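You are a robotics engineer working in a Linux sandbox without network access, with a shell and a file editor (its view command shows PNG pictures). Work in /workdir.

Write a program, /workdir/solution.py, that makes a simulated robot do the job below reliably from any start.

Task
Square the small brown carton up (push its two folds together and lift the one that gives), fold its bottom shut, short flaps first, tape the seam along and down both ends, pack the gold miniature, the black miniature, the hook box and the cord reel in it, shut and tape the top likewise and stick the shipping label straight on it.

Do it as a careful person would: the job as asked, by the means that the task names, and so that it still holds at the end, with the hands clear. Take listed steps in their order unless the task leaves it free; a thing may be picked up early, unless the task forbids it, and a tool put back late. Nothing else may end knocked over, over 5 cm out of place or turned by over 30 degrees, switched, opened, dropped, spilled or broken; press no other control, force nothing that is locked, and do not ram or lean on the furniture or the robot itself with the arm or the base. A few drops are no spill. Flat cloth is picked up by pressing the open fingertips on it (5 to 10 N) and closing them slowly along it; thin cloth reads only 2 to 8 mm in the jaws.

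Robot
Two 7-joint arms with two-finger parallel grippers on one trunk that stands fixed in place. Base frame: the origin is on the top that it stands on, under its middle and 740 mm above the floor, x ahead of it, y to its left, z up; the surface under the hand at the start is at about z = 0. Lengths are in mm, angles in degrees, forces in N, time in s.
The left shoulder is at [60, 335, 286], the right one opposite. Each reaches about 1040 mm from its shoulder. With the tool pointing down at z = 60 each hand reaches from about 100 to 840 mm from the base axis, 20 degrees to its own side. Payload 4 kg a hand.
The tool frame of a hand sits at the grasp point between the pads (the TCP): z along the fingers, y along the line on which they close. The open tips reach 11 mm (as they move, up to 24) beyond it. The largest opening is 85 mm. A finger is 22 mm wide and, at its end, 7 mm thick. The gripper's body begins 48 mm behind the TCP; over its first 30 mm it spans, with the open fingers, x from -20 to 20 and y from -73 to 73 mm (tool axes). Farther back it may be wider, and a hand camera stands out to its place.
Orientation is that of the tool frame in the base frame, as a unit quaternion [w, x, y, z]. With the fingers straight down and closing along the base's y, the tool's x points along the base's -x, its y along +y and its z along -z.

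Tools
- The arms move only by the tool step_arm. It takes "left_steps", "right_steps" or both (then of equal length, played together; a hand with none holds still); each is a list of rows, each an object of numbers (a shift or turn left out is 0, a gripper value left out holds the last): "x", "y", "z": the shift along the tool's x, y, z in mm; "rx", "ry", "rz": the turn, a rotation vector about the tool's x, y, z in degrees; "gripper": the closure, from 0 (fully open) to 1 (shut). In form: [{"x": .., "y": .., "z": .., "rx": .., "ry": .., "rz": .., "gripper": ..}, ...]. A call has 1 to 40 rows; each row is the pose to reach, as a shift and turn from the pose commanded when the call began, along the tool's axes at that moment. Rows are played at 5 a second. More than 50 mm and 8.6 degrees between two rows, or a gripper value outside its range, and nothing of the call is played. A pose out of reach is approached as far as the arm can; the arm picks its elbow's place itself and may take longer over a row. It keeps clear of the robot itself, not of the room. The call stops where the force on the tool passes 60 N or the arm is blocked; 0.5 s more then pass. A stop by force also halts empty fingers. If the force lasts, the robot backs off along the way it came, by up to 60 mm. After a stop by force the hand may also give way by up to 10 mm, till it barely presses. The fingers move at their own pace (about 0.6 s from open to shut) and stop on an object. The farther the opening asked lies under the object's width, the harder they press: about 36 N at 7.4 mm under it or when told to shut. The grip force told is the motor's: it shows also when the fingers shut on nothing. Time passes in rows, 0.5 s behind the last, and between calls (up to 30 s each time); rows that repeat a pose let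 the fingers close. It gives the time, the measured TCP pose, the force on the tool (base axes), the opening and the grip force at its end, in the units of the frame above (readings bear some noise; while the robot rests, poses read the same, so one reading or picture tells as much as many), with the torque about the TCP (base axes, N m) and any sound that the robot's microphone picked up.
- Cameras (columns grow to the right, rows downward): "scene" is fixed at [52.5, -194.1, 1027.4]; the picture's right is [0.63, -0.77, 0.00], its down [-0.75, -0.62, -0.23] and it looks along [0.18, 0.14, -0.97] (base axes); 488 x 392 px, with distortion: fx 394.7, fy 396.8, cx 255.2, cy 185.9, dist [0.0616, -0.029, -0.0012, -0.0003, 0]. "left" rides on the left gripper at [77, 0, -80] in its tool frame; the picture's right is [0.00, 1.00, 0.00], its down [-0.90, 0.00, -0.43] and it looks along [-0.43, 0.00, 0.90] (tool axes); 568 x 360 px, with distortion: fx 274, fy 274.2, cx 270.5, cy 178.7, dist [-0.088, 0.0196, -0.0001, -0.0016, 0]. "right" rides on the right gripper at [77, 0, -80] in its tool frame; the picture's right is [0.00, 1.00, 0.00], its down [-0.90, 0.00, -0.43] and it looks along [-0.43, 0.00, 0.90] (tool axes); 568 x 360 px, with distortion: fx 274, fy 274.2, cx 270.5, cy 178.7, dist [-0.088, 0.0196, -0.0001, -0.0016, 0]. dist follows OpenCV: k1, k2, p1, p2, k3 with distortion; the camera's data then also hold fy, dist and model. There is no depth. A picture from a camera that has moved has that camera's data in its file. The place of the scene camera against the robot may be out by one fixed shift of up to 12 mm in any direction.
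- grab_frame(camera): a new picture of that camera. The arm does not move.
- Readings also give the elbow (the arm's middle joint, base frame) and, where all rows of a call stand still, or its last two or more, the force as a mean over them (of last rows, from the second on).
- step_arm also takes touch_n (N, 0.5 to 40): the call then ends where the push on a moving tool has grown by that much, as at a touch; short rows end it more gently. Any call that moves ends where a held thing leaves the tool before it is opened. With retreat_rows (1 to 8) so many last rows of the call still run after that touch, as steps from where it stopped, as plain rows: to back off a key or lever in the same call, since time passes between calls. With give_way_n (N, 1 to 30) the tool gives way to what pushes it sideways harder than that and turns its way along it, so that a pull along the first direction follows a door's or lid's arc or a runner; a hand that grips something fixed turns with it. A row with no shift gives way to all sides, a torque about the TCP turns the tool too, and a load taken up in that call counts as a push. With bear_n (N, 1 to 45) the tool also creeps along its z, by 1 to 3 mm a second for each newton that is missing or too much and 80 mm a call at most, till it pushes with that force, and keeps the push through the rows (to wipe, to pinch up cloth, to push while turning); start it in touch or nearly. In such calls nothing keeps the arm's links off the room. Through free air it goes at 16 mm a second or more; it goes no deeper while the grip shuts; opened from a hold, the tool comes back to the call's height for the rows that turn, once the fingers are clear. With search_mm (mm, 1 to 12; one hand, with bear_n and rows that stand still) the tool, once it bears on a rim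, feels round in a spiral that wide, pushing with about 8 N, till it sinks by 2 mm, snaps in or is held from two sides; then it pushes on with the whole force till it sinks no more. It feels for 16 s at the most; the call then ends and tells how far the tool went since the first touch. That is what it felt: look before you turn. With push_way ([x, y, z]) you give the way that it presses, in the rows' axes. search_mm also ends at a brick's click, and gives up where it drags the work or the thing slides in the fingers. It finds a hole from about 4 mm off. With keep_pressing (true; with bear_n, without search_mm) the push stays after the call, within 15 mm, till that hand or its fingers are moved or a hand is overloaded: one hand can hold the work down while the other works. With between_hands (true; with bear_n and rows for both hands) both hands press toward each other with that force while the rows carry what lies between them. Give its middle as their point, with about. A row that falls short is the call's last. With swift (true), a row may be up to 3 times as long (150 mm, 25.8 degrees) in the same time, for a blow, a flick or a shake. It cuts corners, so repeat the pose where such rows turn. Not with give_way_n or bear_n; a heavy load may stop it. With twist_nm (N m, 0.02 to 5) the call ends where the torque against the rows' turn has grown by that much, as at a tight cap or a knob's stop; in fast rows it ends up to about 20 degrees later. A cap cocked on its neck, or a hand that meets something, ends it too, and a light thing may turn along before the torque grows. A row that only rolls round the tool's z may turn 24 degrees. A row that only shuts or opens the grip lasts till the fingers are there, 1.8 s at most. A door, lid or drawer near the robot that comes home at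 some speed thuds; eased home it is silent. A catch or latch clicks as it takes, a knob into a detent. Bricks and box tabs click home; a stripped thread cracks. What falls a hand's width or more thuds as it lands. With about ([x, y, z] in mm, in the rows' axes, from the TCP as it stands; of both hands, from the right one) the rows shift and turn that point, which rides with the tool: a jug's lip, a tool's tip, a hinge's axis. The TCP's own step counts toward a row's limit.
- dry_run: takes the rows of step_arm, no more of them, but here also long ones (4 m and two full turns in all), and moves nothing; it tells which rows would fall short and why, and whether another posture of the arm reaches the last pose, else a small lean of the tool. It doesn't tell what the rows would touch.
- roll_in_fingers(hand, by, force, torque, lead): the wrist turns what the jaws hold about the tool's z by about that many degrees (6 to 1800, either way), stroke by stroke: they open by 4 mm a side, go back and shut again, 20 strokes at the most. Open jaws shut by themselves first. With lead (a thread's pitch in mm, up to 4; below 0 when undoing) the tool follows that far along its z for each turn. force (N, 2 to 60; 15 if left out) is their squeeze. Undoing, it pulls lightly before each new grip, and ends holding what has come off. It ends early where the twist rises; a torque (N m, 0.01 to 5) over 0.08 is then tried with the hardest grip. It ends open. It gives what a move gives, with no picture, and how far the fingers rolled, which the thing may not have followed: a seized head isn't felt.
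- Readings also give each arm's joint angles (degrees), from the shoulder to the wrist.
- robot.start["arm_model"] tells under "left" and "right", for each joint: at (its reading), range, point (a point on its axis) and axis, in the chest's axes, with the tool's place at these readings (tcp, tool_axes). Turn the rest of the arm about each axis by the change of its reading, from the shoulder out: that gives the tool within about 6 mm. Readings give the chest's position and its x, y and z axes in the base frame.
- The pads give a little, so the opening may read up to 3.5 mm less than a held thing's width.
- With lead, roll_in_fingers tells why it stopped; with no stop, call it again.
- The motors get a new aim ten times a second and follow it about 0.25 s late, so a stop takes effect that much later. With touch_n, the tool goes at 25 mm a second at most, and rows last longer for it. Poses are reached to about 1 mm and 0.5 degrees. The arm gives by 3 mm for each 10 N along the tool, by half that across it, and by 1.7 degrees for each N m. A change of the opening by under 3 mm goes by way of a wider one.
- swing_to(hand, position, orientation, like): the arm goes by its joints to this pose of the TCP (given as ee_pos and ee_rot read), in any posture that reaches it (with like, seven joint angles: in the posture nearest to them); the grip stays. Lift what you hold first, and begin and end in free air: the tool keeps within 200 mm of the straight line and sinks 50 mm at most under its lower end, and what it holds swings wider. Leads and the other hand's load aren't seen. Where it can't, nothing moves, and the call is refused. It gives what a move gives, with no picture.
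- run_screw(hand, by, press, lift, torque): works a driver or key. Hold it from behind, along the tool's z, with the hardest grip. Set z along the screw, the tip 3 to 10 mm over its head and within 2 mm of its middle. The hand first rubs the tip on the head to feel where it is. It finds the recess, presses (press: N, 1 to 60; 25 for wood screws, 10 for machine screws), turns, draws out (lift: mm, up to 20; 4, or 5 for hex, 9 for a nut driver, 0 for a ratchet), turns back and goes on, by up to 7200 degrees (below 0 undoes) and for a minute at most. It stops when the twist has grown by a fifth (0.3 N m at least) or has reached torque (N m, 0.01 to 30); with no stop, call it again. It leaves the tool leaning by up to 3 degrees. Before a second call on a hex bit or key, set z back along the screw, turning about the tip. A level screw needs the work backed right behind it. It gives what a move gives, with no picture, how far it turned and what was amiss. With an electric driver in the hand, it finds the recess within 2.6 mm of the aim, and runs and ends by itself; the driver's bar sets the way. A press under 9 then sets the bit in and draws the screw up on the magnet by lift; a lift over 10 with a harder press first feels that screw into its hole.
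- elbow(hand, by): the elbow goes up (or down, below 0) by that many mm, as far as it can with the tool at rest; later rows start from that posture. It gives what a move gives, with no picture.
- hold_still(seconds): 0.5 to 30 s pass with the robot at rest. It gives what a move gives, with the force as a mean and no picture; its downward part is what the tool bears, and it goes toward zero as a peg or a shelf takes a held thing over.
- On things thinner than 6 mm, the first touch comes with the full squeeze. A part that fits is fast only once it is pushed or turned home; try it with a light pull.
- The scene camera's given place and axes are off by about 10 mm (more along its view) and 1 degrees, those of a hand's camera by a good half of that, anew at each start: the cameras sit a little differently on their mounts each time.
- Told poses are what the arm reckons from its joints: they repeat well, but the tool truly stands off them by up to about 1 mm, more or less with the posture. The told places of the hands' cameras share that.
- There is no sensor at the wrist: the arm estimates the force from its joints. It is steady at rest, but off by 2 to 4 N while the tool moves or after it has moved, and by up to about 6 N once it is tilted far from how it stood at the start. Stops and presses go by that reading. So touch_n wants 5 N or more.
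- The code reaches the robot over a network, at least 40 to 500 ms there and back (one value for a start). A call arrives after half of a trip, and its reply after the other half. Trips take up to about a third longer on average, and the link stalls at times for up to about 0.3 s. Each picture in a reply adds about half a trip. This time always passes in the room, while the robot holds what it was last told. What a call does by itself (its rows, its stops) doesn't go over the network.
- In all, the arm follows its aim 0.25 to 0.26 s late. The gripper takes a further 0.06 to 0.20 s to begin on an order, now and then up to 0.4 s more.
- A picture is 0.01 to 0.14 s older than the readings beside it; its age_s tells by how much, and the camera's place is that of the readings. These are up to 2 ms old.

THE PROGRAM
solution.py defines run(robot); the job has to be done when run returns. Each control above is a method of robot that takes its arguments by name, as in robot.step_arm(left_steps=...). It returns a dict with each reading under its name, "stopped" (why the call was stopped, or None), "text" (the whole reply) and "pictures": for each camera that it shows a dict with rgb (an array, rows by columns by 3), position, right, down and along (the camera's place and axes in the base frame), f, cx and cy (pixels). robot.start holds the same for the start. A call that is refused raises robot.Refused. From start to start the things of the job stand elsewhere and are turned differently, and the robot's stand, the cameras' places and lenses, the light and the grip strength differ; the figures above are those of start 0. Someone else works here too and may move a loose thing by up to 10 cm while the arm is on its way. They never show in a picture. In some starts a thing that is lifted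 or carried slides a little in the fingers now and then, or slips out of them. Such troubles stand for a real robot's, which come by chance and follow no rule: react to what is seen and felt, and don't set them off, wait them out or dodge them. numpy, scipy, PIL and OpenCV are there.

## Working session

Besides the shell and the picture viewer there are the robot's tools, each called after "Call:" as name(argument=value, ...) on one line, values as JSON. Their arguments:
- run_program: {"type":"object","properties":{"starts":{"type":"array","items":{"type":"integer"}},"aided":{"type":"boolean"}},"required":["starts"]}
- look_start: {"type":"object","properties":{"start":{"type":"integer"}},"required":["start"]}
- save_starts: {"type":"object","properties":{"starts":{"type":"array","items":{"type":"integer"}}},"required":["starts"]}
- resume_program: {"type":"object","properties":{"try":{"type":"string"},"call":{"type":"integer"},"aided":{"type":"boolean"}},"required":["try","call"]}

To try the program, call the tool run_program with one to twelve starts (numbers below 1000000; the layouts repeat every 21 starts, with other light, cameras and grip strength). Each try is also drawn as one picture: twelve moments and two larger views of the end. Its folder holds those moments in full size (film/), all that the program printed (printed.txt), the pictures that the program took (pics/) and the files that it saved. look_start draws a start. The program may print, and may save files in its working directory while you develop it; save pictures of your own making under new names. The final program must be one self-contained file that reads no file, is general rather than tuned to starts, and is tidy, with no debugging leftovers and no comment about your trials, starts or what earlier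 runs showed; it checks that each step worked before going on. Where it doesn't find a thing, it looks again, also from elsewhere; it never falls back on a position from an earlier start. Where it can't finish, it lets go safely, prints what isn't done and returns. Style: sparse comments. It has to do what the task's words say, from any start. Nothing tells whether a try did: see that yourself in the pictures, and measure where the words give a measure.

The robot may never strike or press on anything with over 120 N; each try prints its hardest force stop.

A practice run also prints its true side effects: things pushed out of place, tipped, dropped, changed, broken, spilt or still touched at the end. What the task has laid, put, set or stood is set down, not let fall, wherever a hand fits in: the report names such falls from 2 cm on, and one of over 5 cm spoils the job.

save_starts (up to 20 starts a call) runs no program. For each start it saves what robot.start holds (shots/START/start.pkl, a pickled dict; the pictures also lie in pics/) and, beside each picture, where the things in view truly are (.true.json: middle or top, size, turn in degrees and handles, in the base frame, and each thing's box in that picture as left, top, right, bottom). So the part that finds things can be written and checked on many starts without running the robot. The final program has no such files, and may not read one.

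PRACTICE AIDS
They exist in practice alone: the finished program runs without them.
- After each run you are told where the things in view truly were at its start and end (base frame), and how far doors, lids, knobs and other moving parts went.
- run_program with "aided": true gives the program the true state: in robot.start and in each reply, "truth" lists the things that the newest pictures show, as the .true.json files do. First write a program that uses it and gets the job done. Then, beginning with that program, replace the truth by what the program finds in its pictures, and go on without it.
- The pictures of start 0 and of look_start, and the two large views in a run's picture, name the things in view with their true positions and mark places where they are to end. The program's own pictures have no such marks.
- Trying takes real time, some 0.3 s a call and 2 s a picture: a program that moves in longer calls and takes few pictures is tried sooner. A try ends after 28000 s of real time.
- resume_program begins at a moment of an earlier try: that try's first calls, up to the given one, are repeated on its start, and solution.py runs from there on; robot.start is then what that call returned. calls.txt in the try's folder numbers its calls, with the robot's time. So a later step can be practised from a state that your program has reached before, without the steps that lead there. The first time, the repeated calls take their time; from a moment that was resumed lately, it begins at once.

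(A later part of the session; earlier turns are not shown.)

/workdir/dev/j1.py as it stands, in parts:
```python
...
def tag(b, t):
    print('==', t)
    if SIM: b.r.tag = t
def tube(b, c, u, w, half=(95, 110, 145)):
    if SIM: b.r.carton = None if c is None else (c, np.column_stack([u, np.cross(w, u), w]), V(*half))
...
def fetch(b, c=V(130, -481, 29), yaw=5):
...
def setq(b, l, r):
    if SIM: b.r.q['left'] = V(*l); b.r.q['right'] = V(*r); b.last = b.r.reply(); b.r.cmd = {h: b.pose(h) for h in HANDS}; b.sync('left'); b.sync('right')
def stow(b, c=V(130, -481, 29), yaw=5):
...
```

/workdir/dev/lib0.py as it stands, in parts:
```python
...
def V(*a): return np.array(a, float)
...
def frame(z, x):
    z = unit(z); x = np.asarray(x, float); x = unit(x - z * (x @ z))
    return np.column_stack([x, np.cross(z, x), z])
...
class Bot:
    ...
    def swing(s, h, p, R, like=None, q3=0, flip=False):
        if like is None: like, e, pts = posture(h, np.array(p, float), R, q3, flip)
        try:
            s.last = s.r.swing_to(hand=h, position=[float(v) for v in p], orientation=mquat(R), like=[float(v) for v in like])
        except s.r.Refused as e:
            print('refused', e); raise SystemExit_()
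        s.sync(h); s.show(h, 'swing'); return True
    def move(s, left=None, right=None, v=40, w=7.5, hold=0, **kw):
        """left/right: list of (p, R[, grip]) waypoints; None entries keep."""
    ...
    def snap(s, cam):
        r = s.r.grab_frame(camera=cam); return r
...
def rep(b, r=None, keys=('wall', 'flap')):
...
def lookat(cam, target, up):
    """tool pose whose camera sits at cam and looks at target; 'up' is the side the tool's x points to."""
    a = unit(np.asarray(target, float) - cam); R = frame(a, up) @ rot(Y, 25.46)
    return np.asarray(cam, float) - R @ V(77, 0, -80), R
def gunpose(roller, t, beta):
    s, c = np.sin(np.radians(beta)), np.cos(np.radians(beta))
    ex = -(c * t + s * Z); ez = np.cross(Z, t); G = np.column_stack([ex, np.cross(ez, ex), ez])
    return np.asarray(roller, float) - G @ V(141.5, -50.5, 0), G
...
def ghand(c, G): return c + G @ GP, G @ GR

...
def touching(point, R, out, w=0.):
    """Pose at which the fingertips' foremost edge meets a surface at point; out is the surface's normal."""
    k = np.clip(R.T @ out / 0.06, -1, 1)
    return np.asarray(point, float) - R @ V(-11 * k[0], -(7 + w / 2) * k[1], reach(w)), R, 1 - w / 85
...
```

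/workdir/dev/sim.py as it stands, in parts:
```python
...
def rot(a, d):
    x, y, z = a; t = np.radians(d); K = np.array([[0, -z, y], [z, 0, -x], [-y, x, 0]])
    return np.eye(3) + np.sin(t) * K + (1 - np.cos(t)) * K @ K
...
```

View /workdir/a.png

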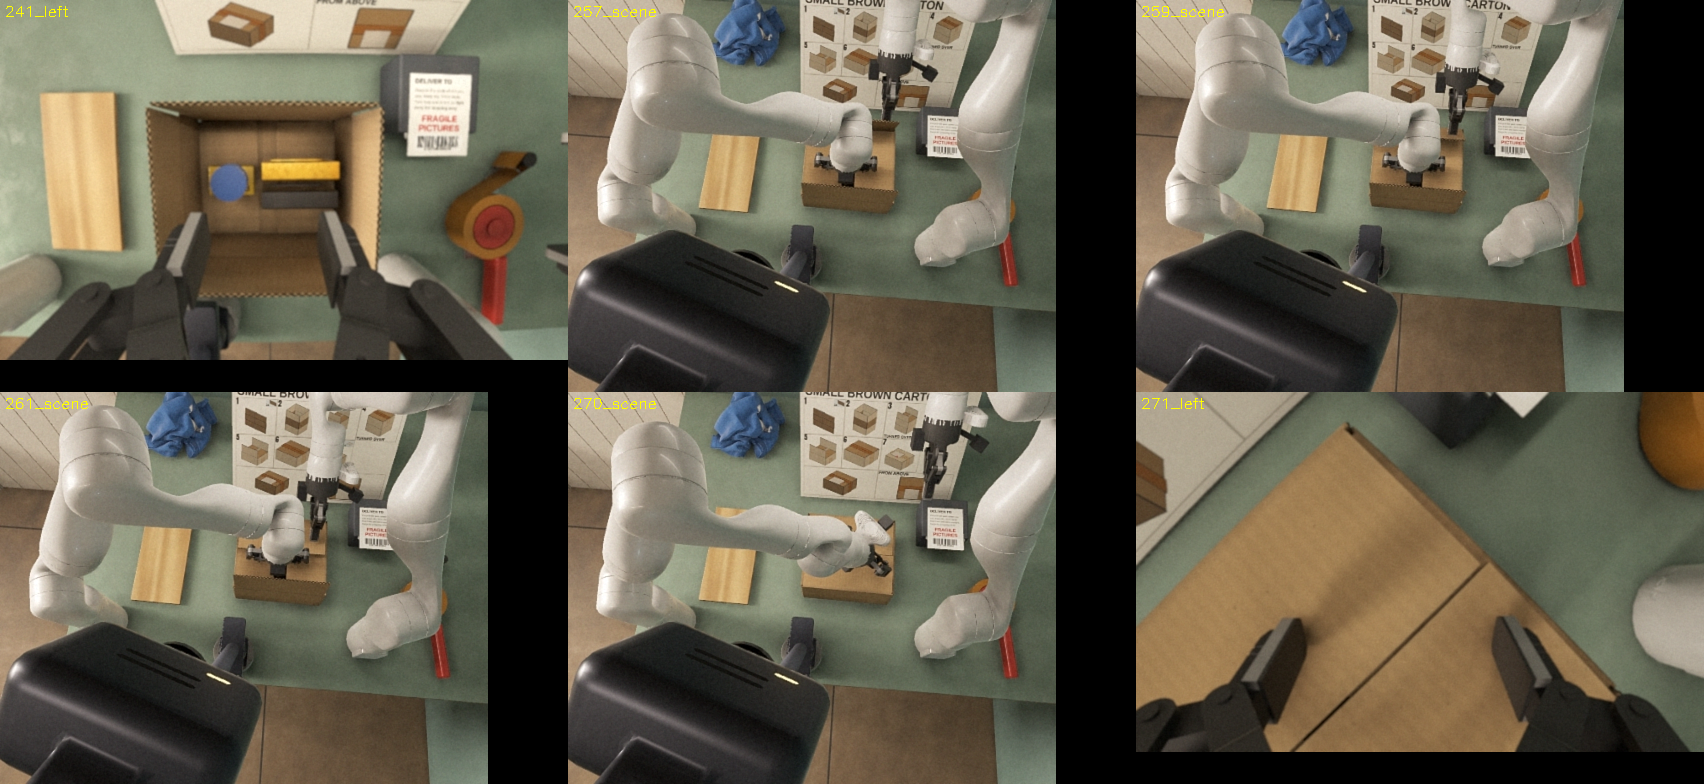

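```bash
cd /workdir; tail -1 runs/038_start8/calls.txt; grep -n "q \[" runs/038_start8/log.txt | tail -2 | sed 's/.*q \[/[/'; cat >> dev/j1.py <<'EOF'
def tape(b, c, t, H):
    tag(b, 'tape'); L = 114
    g = lambda a, z, be: ghand(*gunpose(c + t * a + (H + z) * Z, t, be))
    R = frame(-Z, X)
    b.move(right=[(V(335, -300, 400), R), (V(335, 20, 400), R)])
    b.swing('right', *g(-L - 50, 30, 82), q3=-40)
    p, R = b.cmd['left']; b.move(left=(p - 4 * Z, R), right=g(-L - 25, -52, 82), v=20)
    b.move(right=g(-L - 14, -52, 82), v=5)
    b.move(right=g(-L - 4, -52, 82), v=3, hold=2)
    b.move(right=[g(-L - 4, -12, 82), g(-L - 6, -3, 82)], v=6)
    b.move(right=[g(-L + 1 - 9 * np.cos(a), -2 + 9 * np.sin(a), 82) for a in np.radians([22, 45, 67, 90])] + [g(-100, 7, 80), g(-85, 7, 78)], v=4, hold=1); rep(b)
    RP = frame(-Z - 0.3 * Y, Y); P = c + V(-55, 60, H)
    b.move(left=[(p + V(-20, 0, 40), R), (p + V(-100, -10, 70), R)]); rep(b)
    b.move(left=[(p + V(-110, 100, 90), R), (p + V(-80, 280, 110), R)]); rep(b)
    b.move(right=[g(-40, 7, 70), g(40, 7, 55), g(95, 7, 40)], v=8, hold=1); rep(b)
    b.swing('left', *touching(P + 90 * Z, RP, Z)[:2])
    b.move(left=[touching(P + 40 * Z, RP, Z), touching(P + 10 * Z, RP, Z)], v=15)
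    b.move(left=touching(P - 8 * Z, RP, Z), v=4, hold=2)
    b.move(right=[g(L - 8, 8, 22)] + [g(L + 11 * np.sin(a), -3 + 11 * np.cos(a), 20) for a in np.radians([0, 30, 60, 90])], v=4, w=4, hold=1)
    b.move(right=[g(L + 11, -10, 20), g(L + 9, -14, 20), g(L + 7, -18, 20)], v=4, hold=1)
    b.move(right=g(L + 7, -52, 20), v=5, hold=1); rep(b)
    b.move(right=g(L + 8, -52, 50), w=4, hold=1)
    b.move(right=g(L + 10, -52, 58), w=3, hold=1)
    b.move(right=[g(L + 40, -52, 58), g(L + 70, 0, 45)], v=10)
    p, R = b.cmd['left']; b.move(left=[(p + 40 * Z, R, 0), (p + V(30, 100, 120), R)])
EOF
cat dev/lib0.py dev/j1.py > solution.py; cat >> solution.py <<EOF
def job(robot, b):
    setq(b, [83,30,7,117,53,15,-83], [10,29,2,90,-6,99,-97])
    c = V(244, -100.5, 0); tube(b, c + 50 * Z, X, Z, (98, 114, 50))
    fetch(b)
    tape(b, c, rot(Z, -1) @ -Y, 105)
    stow(b)
    b.swing('left', *lookat(c + V(0, 230, 280), c + V(0, 110, 80), Y - Z)); b.snap('left')
    b.swing('right', *lookat(c + V(0, -230, 280), c + V(0, -110, 80), -Y - Z)); b.snap('right')
EOF
python3 dev/sim.py solution.py 8 | cut -c1-170
```

```text
215 573.7 s grab_frame
[ 82  30   5 116  54  15 -83]  
[ 11  29   4  90  -6  99 -95]  
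   7.5 fetch swing r[-33,-12,0,112,0,79,33]
  15.1 fetch swing r[-164,22,-35,133,-22,62,148]
  17.4 fetch  r[-156,54,-26,138,-16,28,154] r.finger/red tape gun=-31
  19.1 fetch  r[-156,54,-26,138,-16,28,154] r.finger/red tape gun=-34
  21.2 fetch  r[-164,22,-35,133,-21,62,148] r.finger/red tape gun=-29
  28.7 fetch swing r[-33,-12,0,112,0,79,33]
  32.0 tape  r[24,24,-48,66,18,97,-67]
  34.8 tape swing r[22,41,-40,69,-17,97,-56]
  36.5 tape  l[84,31,8,117,54,14,-84] r[19,43,-39,81,-14,86,-48]
  37.8 tape  r[17,43,-39,83,-14,85,-47]
  39.7 tape  r[16,42,-39,84,-14,85,-46]
  42.2 tape  r[16,39,-40,80,-16,92,-49]
  46.3 tape  r[7,34,-42,87,-17,91,-41]
  48.0 tape  l[90,22,-4,112,43,34,-83]
  50.3 tape  l[91,-23,1,147,33,41,-69] l.q4=15
  59.0 tape  r[-50,40,-42,106,-7,98,25]
  59.9 tape  r[-50,40,-42,106,-7,98,25]
  64.8 tape swing l[65,8,0,118,-11,39,-148] l.q4=15
  66.7 tape  l[63,17,-2,126,-16,23,-142]
  68.8 tape  l[62,20,-4,127,-17,19,-140]
  75.3 tape  r[-59,60,-39,99,1,103,42] r.elbow/rwall=-1
  77.4 tape  r[-58,61,-39,99,2,101,42] r.elbow/rwall=-4
  79.7 tape  r[-58,65,-37,98,4,98,43] r.elbow/rwall=-13
  82.2 tape  r[-45,40,-39,109,-3,91,19] r.elbow/rwall=0
  83.7 tape  r[-40,35,-39,109,-4,90,11]
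  86.6 tape  r[-55,39,-38,100,1,105,28]
  88.3 tape  l[54,-3,4,125,-15,46,-130]
  91.9 stow swing r[-33,-12,0,112,0,79,33]
  99.4 stow swing r[-164,22,-35,133,-22,62,148]
 101.3 stow  r[-157,50,-28,138,-17,31,153] r.finger/red tape gun=-32
 103.2 stow  r[-156,54,-26,138,-16,28,154] r.finger/red tape gun=-34
 104.7 stow  r[-156,54,-26,138,-16,28,154] r.finger/red tape gun=-31
 106.8 stow  r[-164,22,-35,133,-21,62,148] r.finger/red tape gun=-26
 114.4 stow swing r[-33,-12,0,112,0,79,33]
 116.0 stow swing l[54,8,0,118,-4,49,-141]
 123.7 stow swing r[16,-8,0,135,-7,52,-102]
```

```bash
cd /workdir; ls; ls dev; wc -l dev/*.py solution.py; cat dev/lib0.py
```

```text
a.png
b.png
c.png
dev
m0.png
m1.png
pics
runs
shots
solution.py
start0
cam.py
j1.py
k0.py
k1.py
last.sh
lay.py
lib0.py
log.sh
mk.sh
mont.py
sim.py
   11 dev/cam.py
  258 dev/j1.py
    2 dev/k0.py
   17 dev/k1.py
   25 dev/lay.py
  181 dev/lib0.py
   18 dev/mont.py
  127 dev/sim.py
  447 solution.py
 1086 total
import numpy as np, cv2, json, time
from scipy.spatial.transform import Rotation as Rot
np.set_printoptions(precision=1, suppress=True, linewidth=170)
X, Y, Z = np.eye(3)
HANDS = ('left', 'right')
def V(*a): return np.array(a, float)
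def unit(v):
    v = np.asarray(v, float); return v / np.linalg.norm(v)
def qmat(q): return Rot.from_quat([q[1], q[2], q[3], q[0]]).as_matrix()
def mquat(R):
    x, y, z, w = Rot.from_matrix(R).as_quat(); return [float(w), float(x), float(y), float(z)]
def rot(axis, deg):
    x, y, z = unit(axis); a = np.radians(deg)
    K = np.array([[0, -z, y], [z, 0, -x], [-y, x, 0]])
    return np.eye(3) + np.sin(a) * K + (1 - np.cos(a)) * K @ K
def rvec(R): return np.degrees(Rot.from_matrix(R).as_rotvec())
def rmat(v): return Rot.from_rotvec(np.radians(v)).as_matrix()
def frame(z, x):
    z = unit(z); x = np.asarray(x, float); x = unit(x - z * (x @ z))
    return np.column_stack([x, np.cross(z, x), z])
DOWN = np.diag([-1., 1, -1])
def camlook(target, dist, R):
    along = R @ np.array([-0.43, 0, 0.903])
    return np.asarray(target, float) - along * dist - R @ np.array([77, 0, -80.])

JP = np.array([[60, 330, 157.6], [60, 335.4, 285.9], [60, 341.8, 496.3], [60, 335.4, 706.6], [60, 329, 915], [60, 328.8, 1021], [60, 328.7, 1188.4], [60, 328.7, 1330.5]])
JA = np.array([-Z, Y, Z, Y, Z, Y, Z])
LO = V(-175, -126, -175, 2, -175, -117, -175); HI = V(175, 126, 175, 145, 175, 117, 175)
def fk(h, q):
    m = V(1, 1 if h == 'left' else -1, 1)
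    P = JP * m; A = JA * m * m[1]
    R = np.eye(3); p = P[0]; pts = []; axes = []
    for j in range(7):
        pts.append(p); axes.append(R @ A[j]); R = R @ rot(A[j], q[j]); p = p + R @ (P[j + 1] - P[j])
    return p, R @ np.diag([-1., -1, 1]), np.array(pts), np.array(axes)
def ik(h, p, R, q, iters=50):
    q = np.array(q, float)
    for it in range(iters):
        p1, R1, pts, ax = fk(h, q)
        e = np.r_[(p - p1) / 300, np.radians(rvec(R @ R1.T))]
        if np.abs(e).max() < 2e-4: break
        J = np.vstack([np.cross(ax, p1 - pts).T / 300, ax.T]); J[:, 2] = 0
        dq = J.T @ np.linalg.solve(J @ J.T + 3e-4 * np.eye(6), e)
        q += np.degrees(dq * min(1, 0.5 / (np.abs(dq).max() + 1e-9)))
        q[[0, 4, 6]] = (q[[0, 4, 6]] + 180) % 360 - 180
    return q, np.abs(e).max(), pts
def posture(h, p, R, q3=0, flip=False):
    w = p - R[:, 2] * 309.5 - JP[1] * V(1, 1 if h == 'left' else -1, 1)
    az = np.degrees(np.arctan2(w[1], w[0])) * (-1 if h == 'left' else 1)
    best = None
    for q5, q7 in ((0, 90), (0, -90), (70, 0), (-70, 0)):
        q, e, pts = ik(h, p, R, [az, 20, q3, 110, q5, 50, q7])
        if (abs(q[4]) > 90) != flip:
            q[4] -= 180 * np.sign(q[4]); q[5] *= -1; q[6] -= 180 * np.sign(q[6])
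        sc = e * 1000 - min(np.minimum(q - LO, HI - q).min(), 25)
        if best is None or sc < best[0]: best = sc, q, e, pts
        if e < 1e-3: break
    return best[1:]

class SystemExit_(Exception): pass
class Bot:
    def __init__(s, robot):
        s.r = robot; s.last = robot.start; s.cmd = {}; s.grip = {}
        for h in HANDS: s.sync(h)
    def pose(s, h): return np.array(s.last[h + '_ee_pos'], float), qmat(s.last[h + '_ee_rot'])
    def q(s, h): return s.last[h + '_joint angles']
    def force(s, h): return np.array(s.last[h + '_force'])
    def sync(s, h): s.cmd[h] = s.pose(h)
    def show(s, h, tag=''):
        l = s.last
        print(f"{l['time']:6.1f} {tag} {h[0]} p", s.pose(h)[0], 'd', s.pose(h)[0] - s.cmd[h][0], 'F', s.force(h),  'w', l[h + '_grip_width'], 'q', np.round(s.q(h)).astype(int), (l['stopped'] or '')[8:70], l.get('sound', ''))
    def swing(s, h, p, R, like=None, q3=0, flip=False):
        if like is None: like, e, pts = posture(h, np.array(p, float), R, q3, flip)
        try:
            s.last = s.r.swing_to(hand=h, position=[float(v) for v in p], orientation=mquat(R), like=[float(v) for v in like])
        except s.r.Refused as e:
            print('refused', e); raise SystemExit_()
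        s.sync(h); s.show(h, 'swing'); return True
    def move(s, left=None, right=None, v=40, w=7.5, hold=0, **kw):
        """left/right: list of (p, R[, grip]) waypoints; None entries keep."""
        ways = {h: ([x] if isinstance(x, tuple) else x) for h, x in (('left', left), ('right', right)) if x is not None}
        cur = {h: s.cmd[h] for h in ways}; seq = {h: [] for h in ways}
        for k in range(max(len(x) for x in ways.values())):
            n = 1; tg = {}
            for h in ways:
                t = ways[h][min(k, len(ways[h]) - 1)]
                p = cur[h][0] if t[0] is None else np.array(t[0], float); R = cur[h][1] if t[1] is None else t[1]
                r = rvec(cur[h][1].T @ R); tg[h] = p, R, r, (t[2] if len(t) > 2 else None)
                n = max(n, int(np.ceil(np.linalg.norm(p - cur[h][0]) / v - 1e-6)), int(np.ceil(np.linalg.norm(r) / w - 1e-6)))
            for h in ways:
                p, R, r, g = tg[h]
                for i in range(1, n + 1):
                    seq[h].append((cur[h][0] + (p - cur[h][0]) * i / n, cur[h][1] @ rmat(r * i / n), g))
                cur[h] = p, R
        for h in ways: seq[h] += [seq[h][-1]] * hold
        N = len(seq[next(iter(ways))])
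        for a in range(0, N, 40):
          for again in range(4):
            args = {}
            for h in ways:
                p0, R0 = s.cmd[h]; rows = []
                for p, R, g in seq[h][a:a + 40]:
                    d = R0.T @ (p - p0); r = rvec(R0.T @ R)
                    row = dict(zip(('x', 'y', 'z', 'rx', 'ry', 'rz'), map(float, np.r_[d, r])))
                    if g is not None: row['gripper'] = float(g)
                    rows.append(row)
                args[h + '_steps'] = rows
            s.last = s.r.step_arm(**args, **kw)
            if 'held thing left' in (s.last['stopped'] or '') and again < 3:
                k = int(s.last['stopped'].split()[2]); print('again', k)
                for h in ways: s.sync(h); seq[h] = seq[h][:a] + seq[h][a + k - 1:] + [seq[h][-1]] * (k - 1)
                continue
            for h in ways:
                if s.last['stopped'] or 'bear_n' in kw or 'give_way_n' in kw: s.sync(h)
                else: s.cmd[h] = seq[h][a:a + 40][-1][:2]
                s.show(h, 'move')
            if s.last['stopped'] and 'touch_n' not in kw: raise SystemExit_()
            if s.last['stopped']: return False
            if any(np.linalg.norm(s.pose(h)[0] - s.cmd[h][0]) > 22 for h in ways): print('SHORT', s.last['text'][-300:]); raise SystemExit_()
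            break
        return True
    def snap(s, cam):
        r = s.r.grab_frame(camera=cam); return r
    def truth(s, r=None, key='carton'):
        r = r or s.last
        out = []
        for t in r.get('truth', []):
            if key in t['name'] and 'leaflet' not in t['name']:
                nm = t['name'].replace('small brown carton', '').strip() or 'body'
                if 'now' in t: out.append(f"{nm}={t['now']:.0f}")
                else: out.append(f"{nm}:{t.get('centre', t.get('top'))} yaw {t.get('yaw')} tilt {t.get('tilt')}")
        print('    T', '; '.join(sorted(out)))

_log = open('log.txt', 'w')
def print(*a):
    _log.write(' '.join(str(x) for x in a) + '\n'); _log.flush()
def tip(p, R, d=24.): return np.array(p, float) - R[:, 2] * d

def flat(r):
    t = [t for t in r['truth'] if t['name'].endswith('inside')][0]
    u = -rot(Z, t['yaw']) @ X; n = np.cross(u, Z)
    c = np.array(t['top']) + 45 * n - 95 * u; c[2] = 0
    return c, u, n

def rep(b, r=None, keys=('wall', 'flap')):
    r = r or b.last; out = []
    for t in r.get('truth', []):
        nm = t['name']
        if not nm.startswith('small brown'): continue
        nm = nm[19:]
        if nm == '': out.append(f"body {t['centre']} yaw {t['yaw']} tilt {t.get('tilt')}")
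        elif nm == 'inside': out.append(f"in {t['top']} {t['yaw']}")
        elif 'wall' in nm: out.append(f"{nm[0]}W={t['now']:.0f}")
        elif 'flap' in nm and abs(t['now']) > 1.5: out.append(f"{nm[0]}{nm.split()[1][0].upper()}={t['now']:.0f}")
    print('   T', ' '.join(sorted(out)))
def parts(r): return {t['name'][19:]: t for t in r['truth'] if t['name'].startswith('small brown')}

def lookat(cam, target, up):
    """tool pose whose camera sits at cam and looks at target; 'up' is the side the tool's x points to."""
    a = unit(np.asarray(target, float) - cam); R = frame(a, up) @ rot(Y, 25.46)
    return np.asarray(cam, float) - R @ V(77, 0, -80), R
def gunpose(roller, t, beta):
    s, c = np.sin(np.radians(beta)), np.cos(np.radians(beta))
    ex = -(c * t + s * Z); ez = np.cross(Z, t); G = np.column_stack([ex, np.cross(ez, ex), ez])
    return np.asarray(roller, float) - G @ V(141.5, -50.5, 0), G
GR = frame(V(1, 0, -1), X); GP = V(-52, -17, 0)
def ghand(c, G): return c + G @ GP, G @ GR

def run(robot):
    b = Bot(robot)
    try: job(robot, b)
    except SystemExit_: print('ABORT'); b.snap('scene')
def reach(w): return float(np.interp(w, [0, 20, 45, 65, 85], [24, 23.7, 21.5, 17.5, 11]))
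def touching(point, R, out, w=0.):
    """Pose at which the fingertips' foremost edge meets a surface at point; out is the surface's normal."""
    k = np.clip(R.T @ out / 0.06, -1, 1)
    return np.asarray(point, float) - R @ V(-11 * k[0], -(7 + w / 2) * k[1], reach(w)), R, 1 - w / 85
def rolling(point, R, out, w=0.):
    k = np.clip(R.T @ out / 0.06, -1, 1); off = R @ V(-11 * k[0], -(7 + w / 2) * k[1], 0); t = off - out * (off @ out)
    return touching(np.asarray(point, float) + t * np.linalg.norm(off) / max(np.linalg.norm(t), 1e-6), R, out, w)
def slerp(R0, R1, s): return R0 @ rmat(s * rvec(R0.T @ R1))
```

```bash
cd /workdir; cat dev/j1.py; echo ------; sed -n '/^def job/,$p' solution.py
```

```text
SIM = globals().get('SIM', False)
def tag(b, t):
    print('==', t)
    if SIM: b.r.tag = t
def tube(b, c, u, w, half=(95, 110, 145)):
    if SIM: b.r.carton = None if c is None else (c, np.column_stack([u, np.cross(w, u), w]), V(*half))
def drag(b):
    tag(b, 'drag')
    c, u, n = flat(b.r.start)
    def hands(c, u, n, gl, gr):
        RL = frame(-0.4 * n - Z, -u + 0.8 * n); RR = frame(-0.68 * n - Z, -u)
        return touching(c + u * (205 + gl) + 40 * n + 4 * Z, RL, u), (tip(c - u * (205 + 11 + gr) + 45 * n + 6 * Z, RR), RR, 1)
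    up = lambda t, d: (t[0] + d * Z,) + t[1:]
    L, R = hands(c, u, n, 12, 10)
    b.swing('left', *up(L, 130)[:2]); b.swing('right', *up(R, 130)[:2])
    b.move(left=(None, None, 1), right=(None, None, 1), hold=2)
    b.move(left=L, right=R, v=25)
    L, R = hands(c, u, n, -3.5, -3.5)
    b.move(left=L, right=R, v=5, hold=2)
    u1 = rot(Z, -27) @ Y; n1 = np.cross(u1, Z); c1 = V(102, -345, 0) + 205 * u1
    W = []
    for s in np.linspace(0, 1, 16)[1:]:
        uu = rot(Z, -27 * s) @ Y
        W.append(hands(c + (c1 - c) * s, uu, np.cross(uu, Z), -3.5, -3.5))
    b.move(left=[w[0] for w in W], right=[w[1] for w in W], hold=2)
    L, R = hands(c1, u1, n1, 15, 0)
    b.move(left=[L, up(L, 80)], right=R)
    if SIM: return c1, u1, n1
    r = b.snap('scene'); rep(b, r); return flat(r)
def square(b, c, u, n):
    tag(b, 'square')
    A = c + 205 * u + 20 * n
    RL = frame(-0.3 * u - Z, n)
    off = RL @ V(0, np.sign(RL[:, 1] @ u) * 22.5, 21)
    b.move(left=[(A + 15 * u + 80 * Z - off, RL, 0.47), (A + 15 * u + 12 * Z - off, RL)])
    b.move(left=(A + 15 * u - (-3 if SIM else 10) * Z - off, RL), touch_n=6, v=2)
    p = A - off; p[2] = b.pose('left')[0][2] + 1
    b.move(left=(p + 15 * u, RL))
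    b.move(left=(p - (0 if SIM else 15) * u, RL), touch_n=8, v=2)
    pl, RL = b.cmd['left']; pr, RR = b.cmd['right']
    C0 = pr + 24 * RR[:, 2] + 11 * u
    R1 = frame(-(0.56 * n - 0.40 * u + 0.72 * Z), -u)
    def pos(th):
        t = np.radians(th)
        F = np.interp(th, [0, 4, 10, 18, 33, 50, 70, 80], [22, 22, 15, 10, 7, 4, 2, 0]) / 1.2
        k = np.interp(th, [45, 80], [0, 1]); R = slerp(RR, R1, k)
        t1 = min(t, np.radians(80))
        P = C0 + u * (F / 2 + 220 * (1 - np.cos(t1))) + Z * 8 * k
        dz = np.interp(th, [20, 70], [0, 3])
        return (pl - F / 2 * u + (220 * np.sin(t) - dz) * Z + 220 * (np.cos(t) - np.cos(t1)) * u, RL), (P - R @ V(-11, 0, 24), R)
    b.move(left=pos(0)[0], right=pos(0)[1], hold=2, v=3)
    w = [pos(t) for t in np.arange(2, 81, 2)]
    b.move(left=[x[0] for x in w], right=[x[1] for x in w], hold=2); rep(b)
    c = c + (205 - 220 * np.cos(np.radians(80)) - 95) * u
    p = b.cmd['right'][0]
    b.move(right=[(p - 25 * u + 30 * Z, R1), (p - 50 * u + 250 * Z, R1)])
    tag(b, 'overbend')
    b.move(left=[pos(t)[0] for t in np.arange(84, 127, 3)], hold=2); rep(b)
    b.move(left=[pos(t)[0] for t in np.arange(123, 89, -3)], hold=2); rep(b)
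    if not SIM: rep(b, b.snap('scene'))
    return c
def upend(b, c, u, n):
    tag(b, 'grasp')
    pl, RL = b.cmd['left']; R1 = b.cmd['right'][1]
    s = np.sign(RL[:, 1] @ u); off = V(0, s * 22.5, 21.5); t0 = pl + RL @ off
    c = c + ((t0 - c) @ u - 97) * u; H = 160; hw = 97
    tube(b, c + 113 * Z, u, n)
    b.move(right=[touching(c - (hw + 25) * u + H * Z, R1, -u)])
    b.move(right=[touching(c - (hw + 1) * u + H * Z, R1, -u)], v=8)
    RH = frame(-u, n); RH2 = frame(-u + 0.1 * Z, n); W = []
    for k in np.linspace(0, 1, 11)[1:]:
        R = slerp(RL, RH2, k); W.append((t0 - R @ off - Z * 8 * k, R))
    W.append((c + (hw + 25) * u + H * Z, RH2)); W.append(touching(c + hw * u + H * Z, RH, u, 85))
    b.move(left=W, v=15, hold=2); rep(b)
    def hands(c, a, g, lift=0):
        Q = rot(u, a); P = c + Q @ ((H - 113) * Z)
        return touching(P + g * u, Q @ RH, u, 85), touching(P - g * u, R1, -u)
    L, R = hands(c + 113 * Z, 0, hw - 3)
    b.move(left=L, right=R, v=4, hold=2); rep(b)
    if not SIM: rep(b, b.snap('scene'))
    tag(b, 'turn'); tube(b, None, u, n)
    sg = np.sign((rot(u, 90) @ -n)[2]); W = []
    for a in [0] + list(np.arange(5, 91, 5)):
        t = np.radians(a); W.append(hands(c + (113 * np.cos(t) + 146 * np.sin(t) + 14) * Z, sg * a, hw - 3))
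    b.move(left=[w[0] for w in W], right=[w[1] for w in W], hold=2); rep(b)
    if not SIM: rep(b, b.snap('scene'))
    tube(b, c + 146 * Z, u, Z)
    L, R = hands(c + 145 * Z, sg * 90, hw - 3)
    b.move(left=L, right=R, v=4, hold=2); rep(b)
    return c


def yaw(b, c, u, n):
    tag(b, 'yaw'); c1 = V(240, -100, 0); turn = -np.degrees(np.arctan2(u[1], u[0]))
    L, R = b.cmd['left'], b.cmd['right']
    b.move(left=[(L[0] + 20 * u, L[1])], right=[(R[0] - 20 * u, R[1])], v=5); rep(b)
    def hands(c, Q, z, g): return (c + 95 * Q @ u + z * Z, Q @ frame(-Z, n), g), (c - 95 * Q @ u + z * Z, Q @ frame(-Z, -n), g)
    A = hands(c, np.eye(3), 345, 0.2)
    b.move(left=[(L[0] + 50 * u + 220 * Z, frame(-u - Z, u), 0.2)], right=[(R[0] - 40 * u + 190 * Z, R[1], 0.2)])
    b.swing('left', *A[0][:2]); b.swing('right', *A[1][:2])
    if not SIM: rep(b, b.snap('scene'))
    b.move(*hands(c, np.eye(3), 280, 0.2), v=25)
    b.move(*hands(c, np.eye(3), 280, 1), hold=3); rep(b)
    W = []; tube(b, None, u, n)
    for k in np.linspace(0, 1, 15)[1:]:
        W.append(hands(c + (c1 - c) * k, rot(Z, turn * k), 280 + 6 * min(1, 7 * k, 7 - 7 * k), 1))
    b.move(left=[w[0] for w in W], right=[w[1] for w in W], hold=2); rep(b)
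    tube(b, c1 + 146 * Z, X, Z)
    b.move(*hands(c1, rot(Z, turn), 280, 0.5), hold=2); rep(b)
    b.move(*hands(c1, rot(Z, turn), 345, 0.5), v=25)
    return c1
up = lambda t, d: (t[0] + d * Z,) + t[1:]
def onflap(hinge, o, a, R, r=62, gap=0, w=0):
    t = np.radians(a); out = o * np.cos(t) + Z * np.sin(t)
    return rolling(hinge + r * (Z * np.cos(t) - o * np.sin(t)) + (2 + gap) * out, R, out, w)
def lean(o, deg, x=None): return frame(-Z - np.tan(np.radians(deg)) * o, o if x is None else x)
def fold(b, c, H):
    tag(b, 'shorts')
    S = lambda s, a, **k: onflap(c + s * 110 * Y + 25 * X + (H - 3) * Z, s * Y, a, frame(-Z - 0.62 * s * Y - 0.2 * X, s * Y), r=58, **k)
    b.swing('left', *up(S(1, 0, gap=25), 80)[:2]); b.swing('right', *up(S(-1, 0, gap=25), 80)[:2])
    b.move(left=S(1, 0, gap=15), right=S(-1, 0, gap=15), v=20)
    A = np.arange(0, 96, 5)
    b.move(left=[S(1, a) for a in A], right=[S(-1, a) for a in A], v=8, hold=2); rep(b)
    b.move(left=[S(1, a) for a in np.arange(90, 30, -10)] + [up(S(1, 40), 80)]); rep(b)
    RS = lean(-X, 10, X); P = c - 25 * X + H * Z
    T = lambda y, z: touching(P + y * Y + z * Z, RS, Z, 85)
    b.swing('left', *T(30, 130)[:2])
    b.move(left=T(30, 60), hold=1); rep(b)
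    b.move(left=[T(67.5 - 58 * np.sin(a), 58 * np.cos(a) - 2) for a in np.radians(np.arange(35, 101, 5))], v=10, hold=2); rep(b)
    p, R = b.cmd['right']
    b.move(right=[(p + V(0, -40, 50), R), (p + V(30, -70, 150), R)]); rep(b)
    tag(b, 'longs'); yh = -80
    RL = frame(-V(-0.34, 0.34, 0.87), Z); RR = lean(X, 38, -Y)
    F = lambda a, **k: onflap(c + 95 * X - 78 * Y + H * Z, X, a, RR, r=58, **k)
    N = lambda a, **k: onflap(c - 95 * X + yh * Y + H * Z, -X, a, RL, **k)
    b.swing('right', *up(F(0, gap=25), 70)[:2])
    b.move(right=F(0, gap=15), v=20)
    for a0, a1 in ((0, 20), (20, 45), (45, 90)):
        b.move(right=[F(a) for a in np.arange(a0, a1 + 1, 5)], v=8, hold=2)
        if not SIM: rep(b, b.snap('scene'))
    b.move(right=F(90, gap=-4), hold=1); rep(b)
    b.move(left=[T(10, 20), T(20, 130)], v=25); rep(b)
    b.move(left=[up(N(0, gap=25), 70), N(0, gap=15)], v=25)
    for a0, a1 in ((0, 20), (20, 45), (45, 90)):
        b.move(left=[N(a) for a in np.arange(a0, a1 + 1, 5)], v=8, hold=2); rep(b)
    d = unit(V(1, 1, 0)); P = c + (yh + 31) * Y + (H + 2) * Z
    W = [touching(P - d * (85 - w) / 2 + 4 * Z, RL, Z, w) for w in (15, 30, 45, 60, 72, 85)]
    b.move(left=W + [touching(P - 4 * Z, RL, Z, 85)], v=6, hold=2); rep(b)
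    p = b.cmd['right'][0]; b.move(right=[(p + V(25, 0, 30), RR), (p + V(50, -80, 130), RR)]); rep(b)
    if not SIM: rep(b, b.snap('scene')); b.snap('left')
def fetch(b, c=V(130, -481, 29), yaw=5):
    tag(b, 'fetch')
    p, R = ghand(c, rot(Z, yaw))
    b.swing('right', V(250, -450, 330), frame(-Z, X))
    b.swing('right', p + 160 * Z, R, q3=-35)
    b.move(right=[(p + 100 * Z, R, 0.35), (p, R)], v=25, hold=1)
    b.move(right=(None, None, 1), hold=4)
    b.move(right=(p + 160 * Z, R), v=25)
    b.swing('right', V(250, -450, 330), frame(-Z, X))
def setq(b, l, r):
    if SIM: b.r.q['left'] = V(*l); b.r.q['right'] = V(*r); b.last = b.r.reply(); b.r.cmd = {h: b.pose(h) for h in HANDS}; b.sync('left'); b.sync('right')
def stow(b, c=V(130, -481, 29), yaw=5):
    tag(b, 'stow')
    p, R = ghand(c, rot(Z, yaw))
    b.swing('right', V(250, -450, 330), frame(-Z, X))
    b.swing('right', p + 160 * Z, R, q3=-35)
    b.move(right=[(p + 20 * Z, R)], v=25)
    b.move(right=[(p, R)], v=6, hold=2)
    b.move(right=(None, None, 0.35), hold=3)
    b.move(right=(p + 160 * Z, R), v=25)
    b.swing('right', V(250, -450, 330), frame(-Z, X))
def flip(b, c, c1, yaw0=0, sg=1, q3=0, p0=25):
    tag(b, 'flip'); hl = 114; HT = 199
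    tube(b, c + 100 * Z, X, Z, (98, 114, 100))
    RP = frame(-Z - 0.45 * Y - 0.35 * X, Y)
    def hands(c, zc, a, pitch, g, yw=0):
        Q0 = rot(Z, yw); Q = Q0 @ rot(Y, a); t = Q0 @ Y; P = lambda zg: c + zc * Z + Q @ ((zg - HT / 2) * Z)
        R = Q0 @ rot(X, -pitch) @ rot(Y, a) @ frame(Y, -Z)
        return touching(P(112) + g * t, Q0 @ RP, t), rolling(P(119) - g * t, R, -t, 85)
    L, R = hands(c, HT / 2, 0, p0, hl + 25, yaw0)
    b.swing('left', *up(L, 110)[:2]); b.swing('right', *up(R, 110)[:2], q3=q3)
    b.move(left=up(L, 110), right=up(R, 110), hold=2)
    b.move(left=L, right=R, v=25)
    b.move(*hands(c, HT / 2, 0, p0, hl + 2, yaw0), v=8, hold=1); rep(b)
    g = hl - 4
    b.move(*hands(c, HT / 2, 0, p0, g, yaw0), v=3, hold=2); rep(b)
    tube(b, None, X, Z); zc = 170
    W = [hands(c, HT / 2 + (zc - HT / 2) * k, 0, p0 * (1 - k), g, yaw0) for k in np.linspace(0, 1, 9)[1:]]
    b.move([w[0] for w in W], [w[1] for w in W], hold=1); rep(b)
    W = [hands(c + (c1 - c) * k, zc, sg * 180 * k, 0, g, yaw0 * (1 - k)) for k in np.linspace(0, 1, 31)[1:]]
    b.move([w[0] for w in W], [w[1] for w in W], hold=1); rep(b)
    if not SIM: rep(b, b.snap('scene'))
    W = [hands(c1, zc + (HT / 2 + 8 - zc) * k, sg * 180, 22 * k, g) for k in np.linspace(0, 1, 9)[1:]]
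    b.move([w[0] for w in W], [w[1] for w in W], hold=1); rep(b)
    tube(b, c1 + 100 * Z, X, Z, (98, 114, 100))
    b.move(*hands(c1, HT / 2 - 1, sg * 180, 22, g), v=3, hold=2); rep(b)
    L, R = hands(c1, HT / 2, sg * 180, 22, hl + 15)
    b.move(L, R, v=4); rep(b)
    b.move(up(L, 170), (R[0] + V(20, -40, 70), R[1]), v=25)
    b.swing('right', V(300, -400, 330), frame(-Z, X))
    if not SIM: rep(b, b.snap('scene'))
PARK = {'left': (V(300, 470, 300), frame(-Z, X)), 'right': (V(300, -400, 330), frame(-Z, X))}
def pack(b, c, T, first=0):
    tube(b, None, X, Z)
    plan = (('gold miniature', 24, 80, V(19.5, -45, 8), Y), ('black miniature', 24, 80, V(-19.5, -45, 8), Y), ('hook box', 45, 26, V(0, 55, 8), -Y), ('cord reel', 52, 37, V(0, 55, 34), -Y))
    todo = list(plan[first:])
    while todo:
        name, w, ht, at, cam = todo[0]
        tag(b, name); t = T[name]; d = rot(Z, t['yaw']) @ X
        zg = ht - 8 if ht == 80 else reach(w) + 3
        p = V(*t['centre'][:2], t.get('z0', 11) + zg); g = lambda w: 1 - w / 85
        h, o = HANDS if np.linalg.norm(p[:2] - (60, 335)) > 255 else HANDS[::-1]
        if np.linalg.norm(b.pose(o)[0] - PARK[o][0]) > 20: b.swing(o, *PARK[o])
        R = frame(-Z, t.get('cam', d * np.sign(d @ (p - V(60, 335, 0))))); mv = lambda x, **k: b.move(**{h: x}, **k)
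        b.swing(h, V(*p[:2], 320), R)
        mv([(p + 100 * Z, R, g(w + 22)), (p + 30 * Z, R), (p, R)], v=25, hold=1)
        mv((None, None, g(w - 8)), hold=3); print(b.last[h + '_grip_force'])
        if SIM: b.r.obs.pop(name)
        top = V(0, 0, 225 + zg)
        mv([(p + 15 * Z, R), (p * V(1, 1, 0) + top, R)], v=35)
        R = frame(-Z, cam); q = c + at + zg * Z; e = c + at * V(1, 1, 0) + top
        b.swing(h, e, R)
        if b.last['stopped'] or b.last[h + '_grip_width'] < w - 6 and not SIM:
            print('SLIP'); b.swing(h, *PARK[h]); T.update({t['name']: t for t in b.snap('scene')['truth']}); print(T[name]); continue
        todo.pop(0)
        mv((q + 12 * Z, R), v=25)
        mv((q - 0.5 * Z, R), v=4, hold=2)
        mv((None, None, g(w + 7)), hold=2)
        mv([(q + 40 * Z, R), (c + at * V(0.5, 1, 0) + 250 * Z, R)], v=25)
        if not SIM: r = b.snap(h); rep(b, r); print([(t['name'], t['centre'], t['yaw'], t.get('tilt')) for t in r['truth'] if t['name'] == name])

def topfold(b, c, H=101):
    fold(b, c, H)
def tape(b, c, t, H):
    tag(b, 'tape'); L = 114
    g = lambda a, z, be: ghand(*gunpose(c + t * a + (H + z) * Z, t, be))
    R = frame(-Z, X)
    b.move(right=[(V(335, -300, 400), R), (V(335, 20, 400), R)])
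    b.swing('right', *g(-L - 50, 30, 82), q3=-40)
    p, R = b.cmd['left']; b.move(left=(p - 4 * Z, R), right=g(-L - 25, -52, 82), v=20)
    b.move(right=g(-L - 14, -52, 82), v=5)
    b.move(right=g(-L - 4, -52, 82), v=3, hold=2)
    b.move(right=[g(-L - 4, -12, 82), g(-L - 6, -3, 82)], v=6)
    b.move(right=[g(-L + 1 - 9 * np.cos(a), -2 + 9 * np.sin(a), 82) for a in np.radians([22, 45, 67, 90])] + [g(-100, 7, 80), g(-85, 7, 78)], v=4, hold=1); rep(b)
    RP = frame(-Z - 0.3 * Y, Y); P = c + V(-55, 60, H)
    b.move(left=[(p + V(-20, 0, 40), R), (p + V(-100, -10, 70), R)]); rep(b)
    b.move(left=[(p + V(-110, 100, 90), R), (p + V(-80, 280, 110), R)]); rep(b)
    b.move(right=[g(-40, 7, 70), g(40, 7, 55), g(95, 7, 40)], v=8, hold=1); rep(b)
    b.swing('left', *touching(P + 90 * Z, RP, Z)[:2])
    b.move(left=[touching(P + 40 * Z, RP, Z), touching(P + 10 * Z, RP, Z)], v=15)
    b.move(left=touching(P - 8 * Z, RP, Z), v=4, hold=2)
    b.move(right=[g(L - 8, 8, 22)] + [g(L + 11 * np.sin(a), -3 + 11 * np.cos(a), 20) for a in np.radians([0, 30, 60, 90])], v=4, w=4, hold=1)
    b.move(right=[g(L + 11, -10, 20), g(L + 9, -14, 20), g(L + 7, -18, 20)], v=4, hold=1)
    b.move(right=g(L + 7, -52, 20), v=5, hold=1); rep(b)
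    b.move(right=g(L + 8, -52, 50), w=4, hold=1)
    b.move(right=g(L + 10, -52, 58), w=3, hold=1)
    b.move(right=[g(L + 40, -52, 58), g(L + 70, 0, 45)], v=10)
    p, R = b.cmd['left']; b.move(left=[(p + 40 * Z, R, 0), (p + V(30, 100, 120), R)])
------
def job(robot, b):
    setq(b, [83,30,7,117,53,15,-83], [10,29,2,90,-6,99,-97])
    c = V(244, -100.5, 0); tube(b, c + 50 * Z, X, Z, (98, 114, 50))
    fetch(b)
    tape(b, c, rot(Z, -1) @ -Y, 105)
    stow(b)
    b.swing('left', *lookat(c + V(0, 230, 280), c + V(0, 110, 80), Y - Z)); b.snap('left')
    b.swing('right', *lookat(c + V(0, -230, 280), c + V(0, -110, 80), -Y - Z)); b.snap('right')
```

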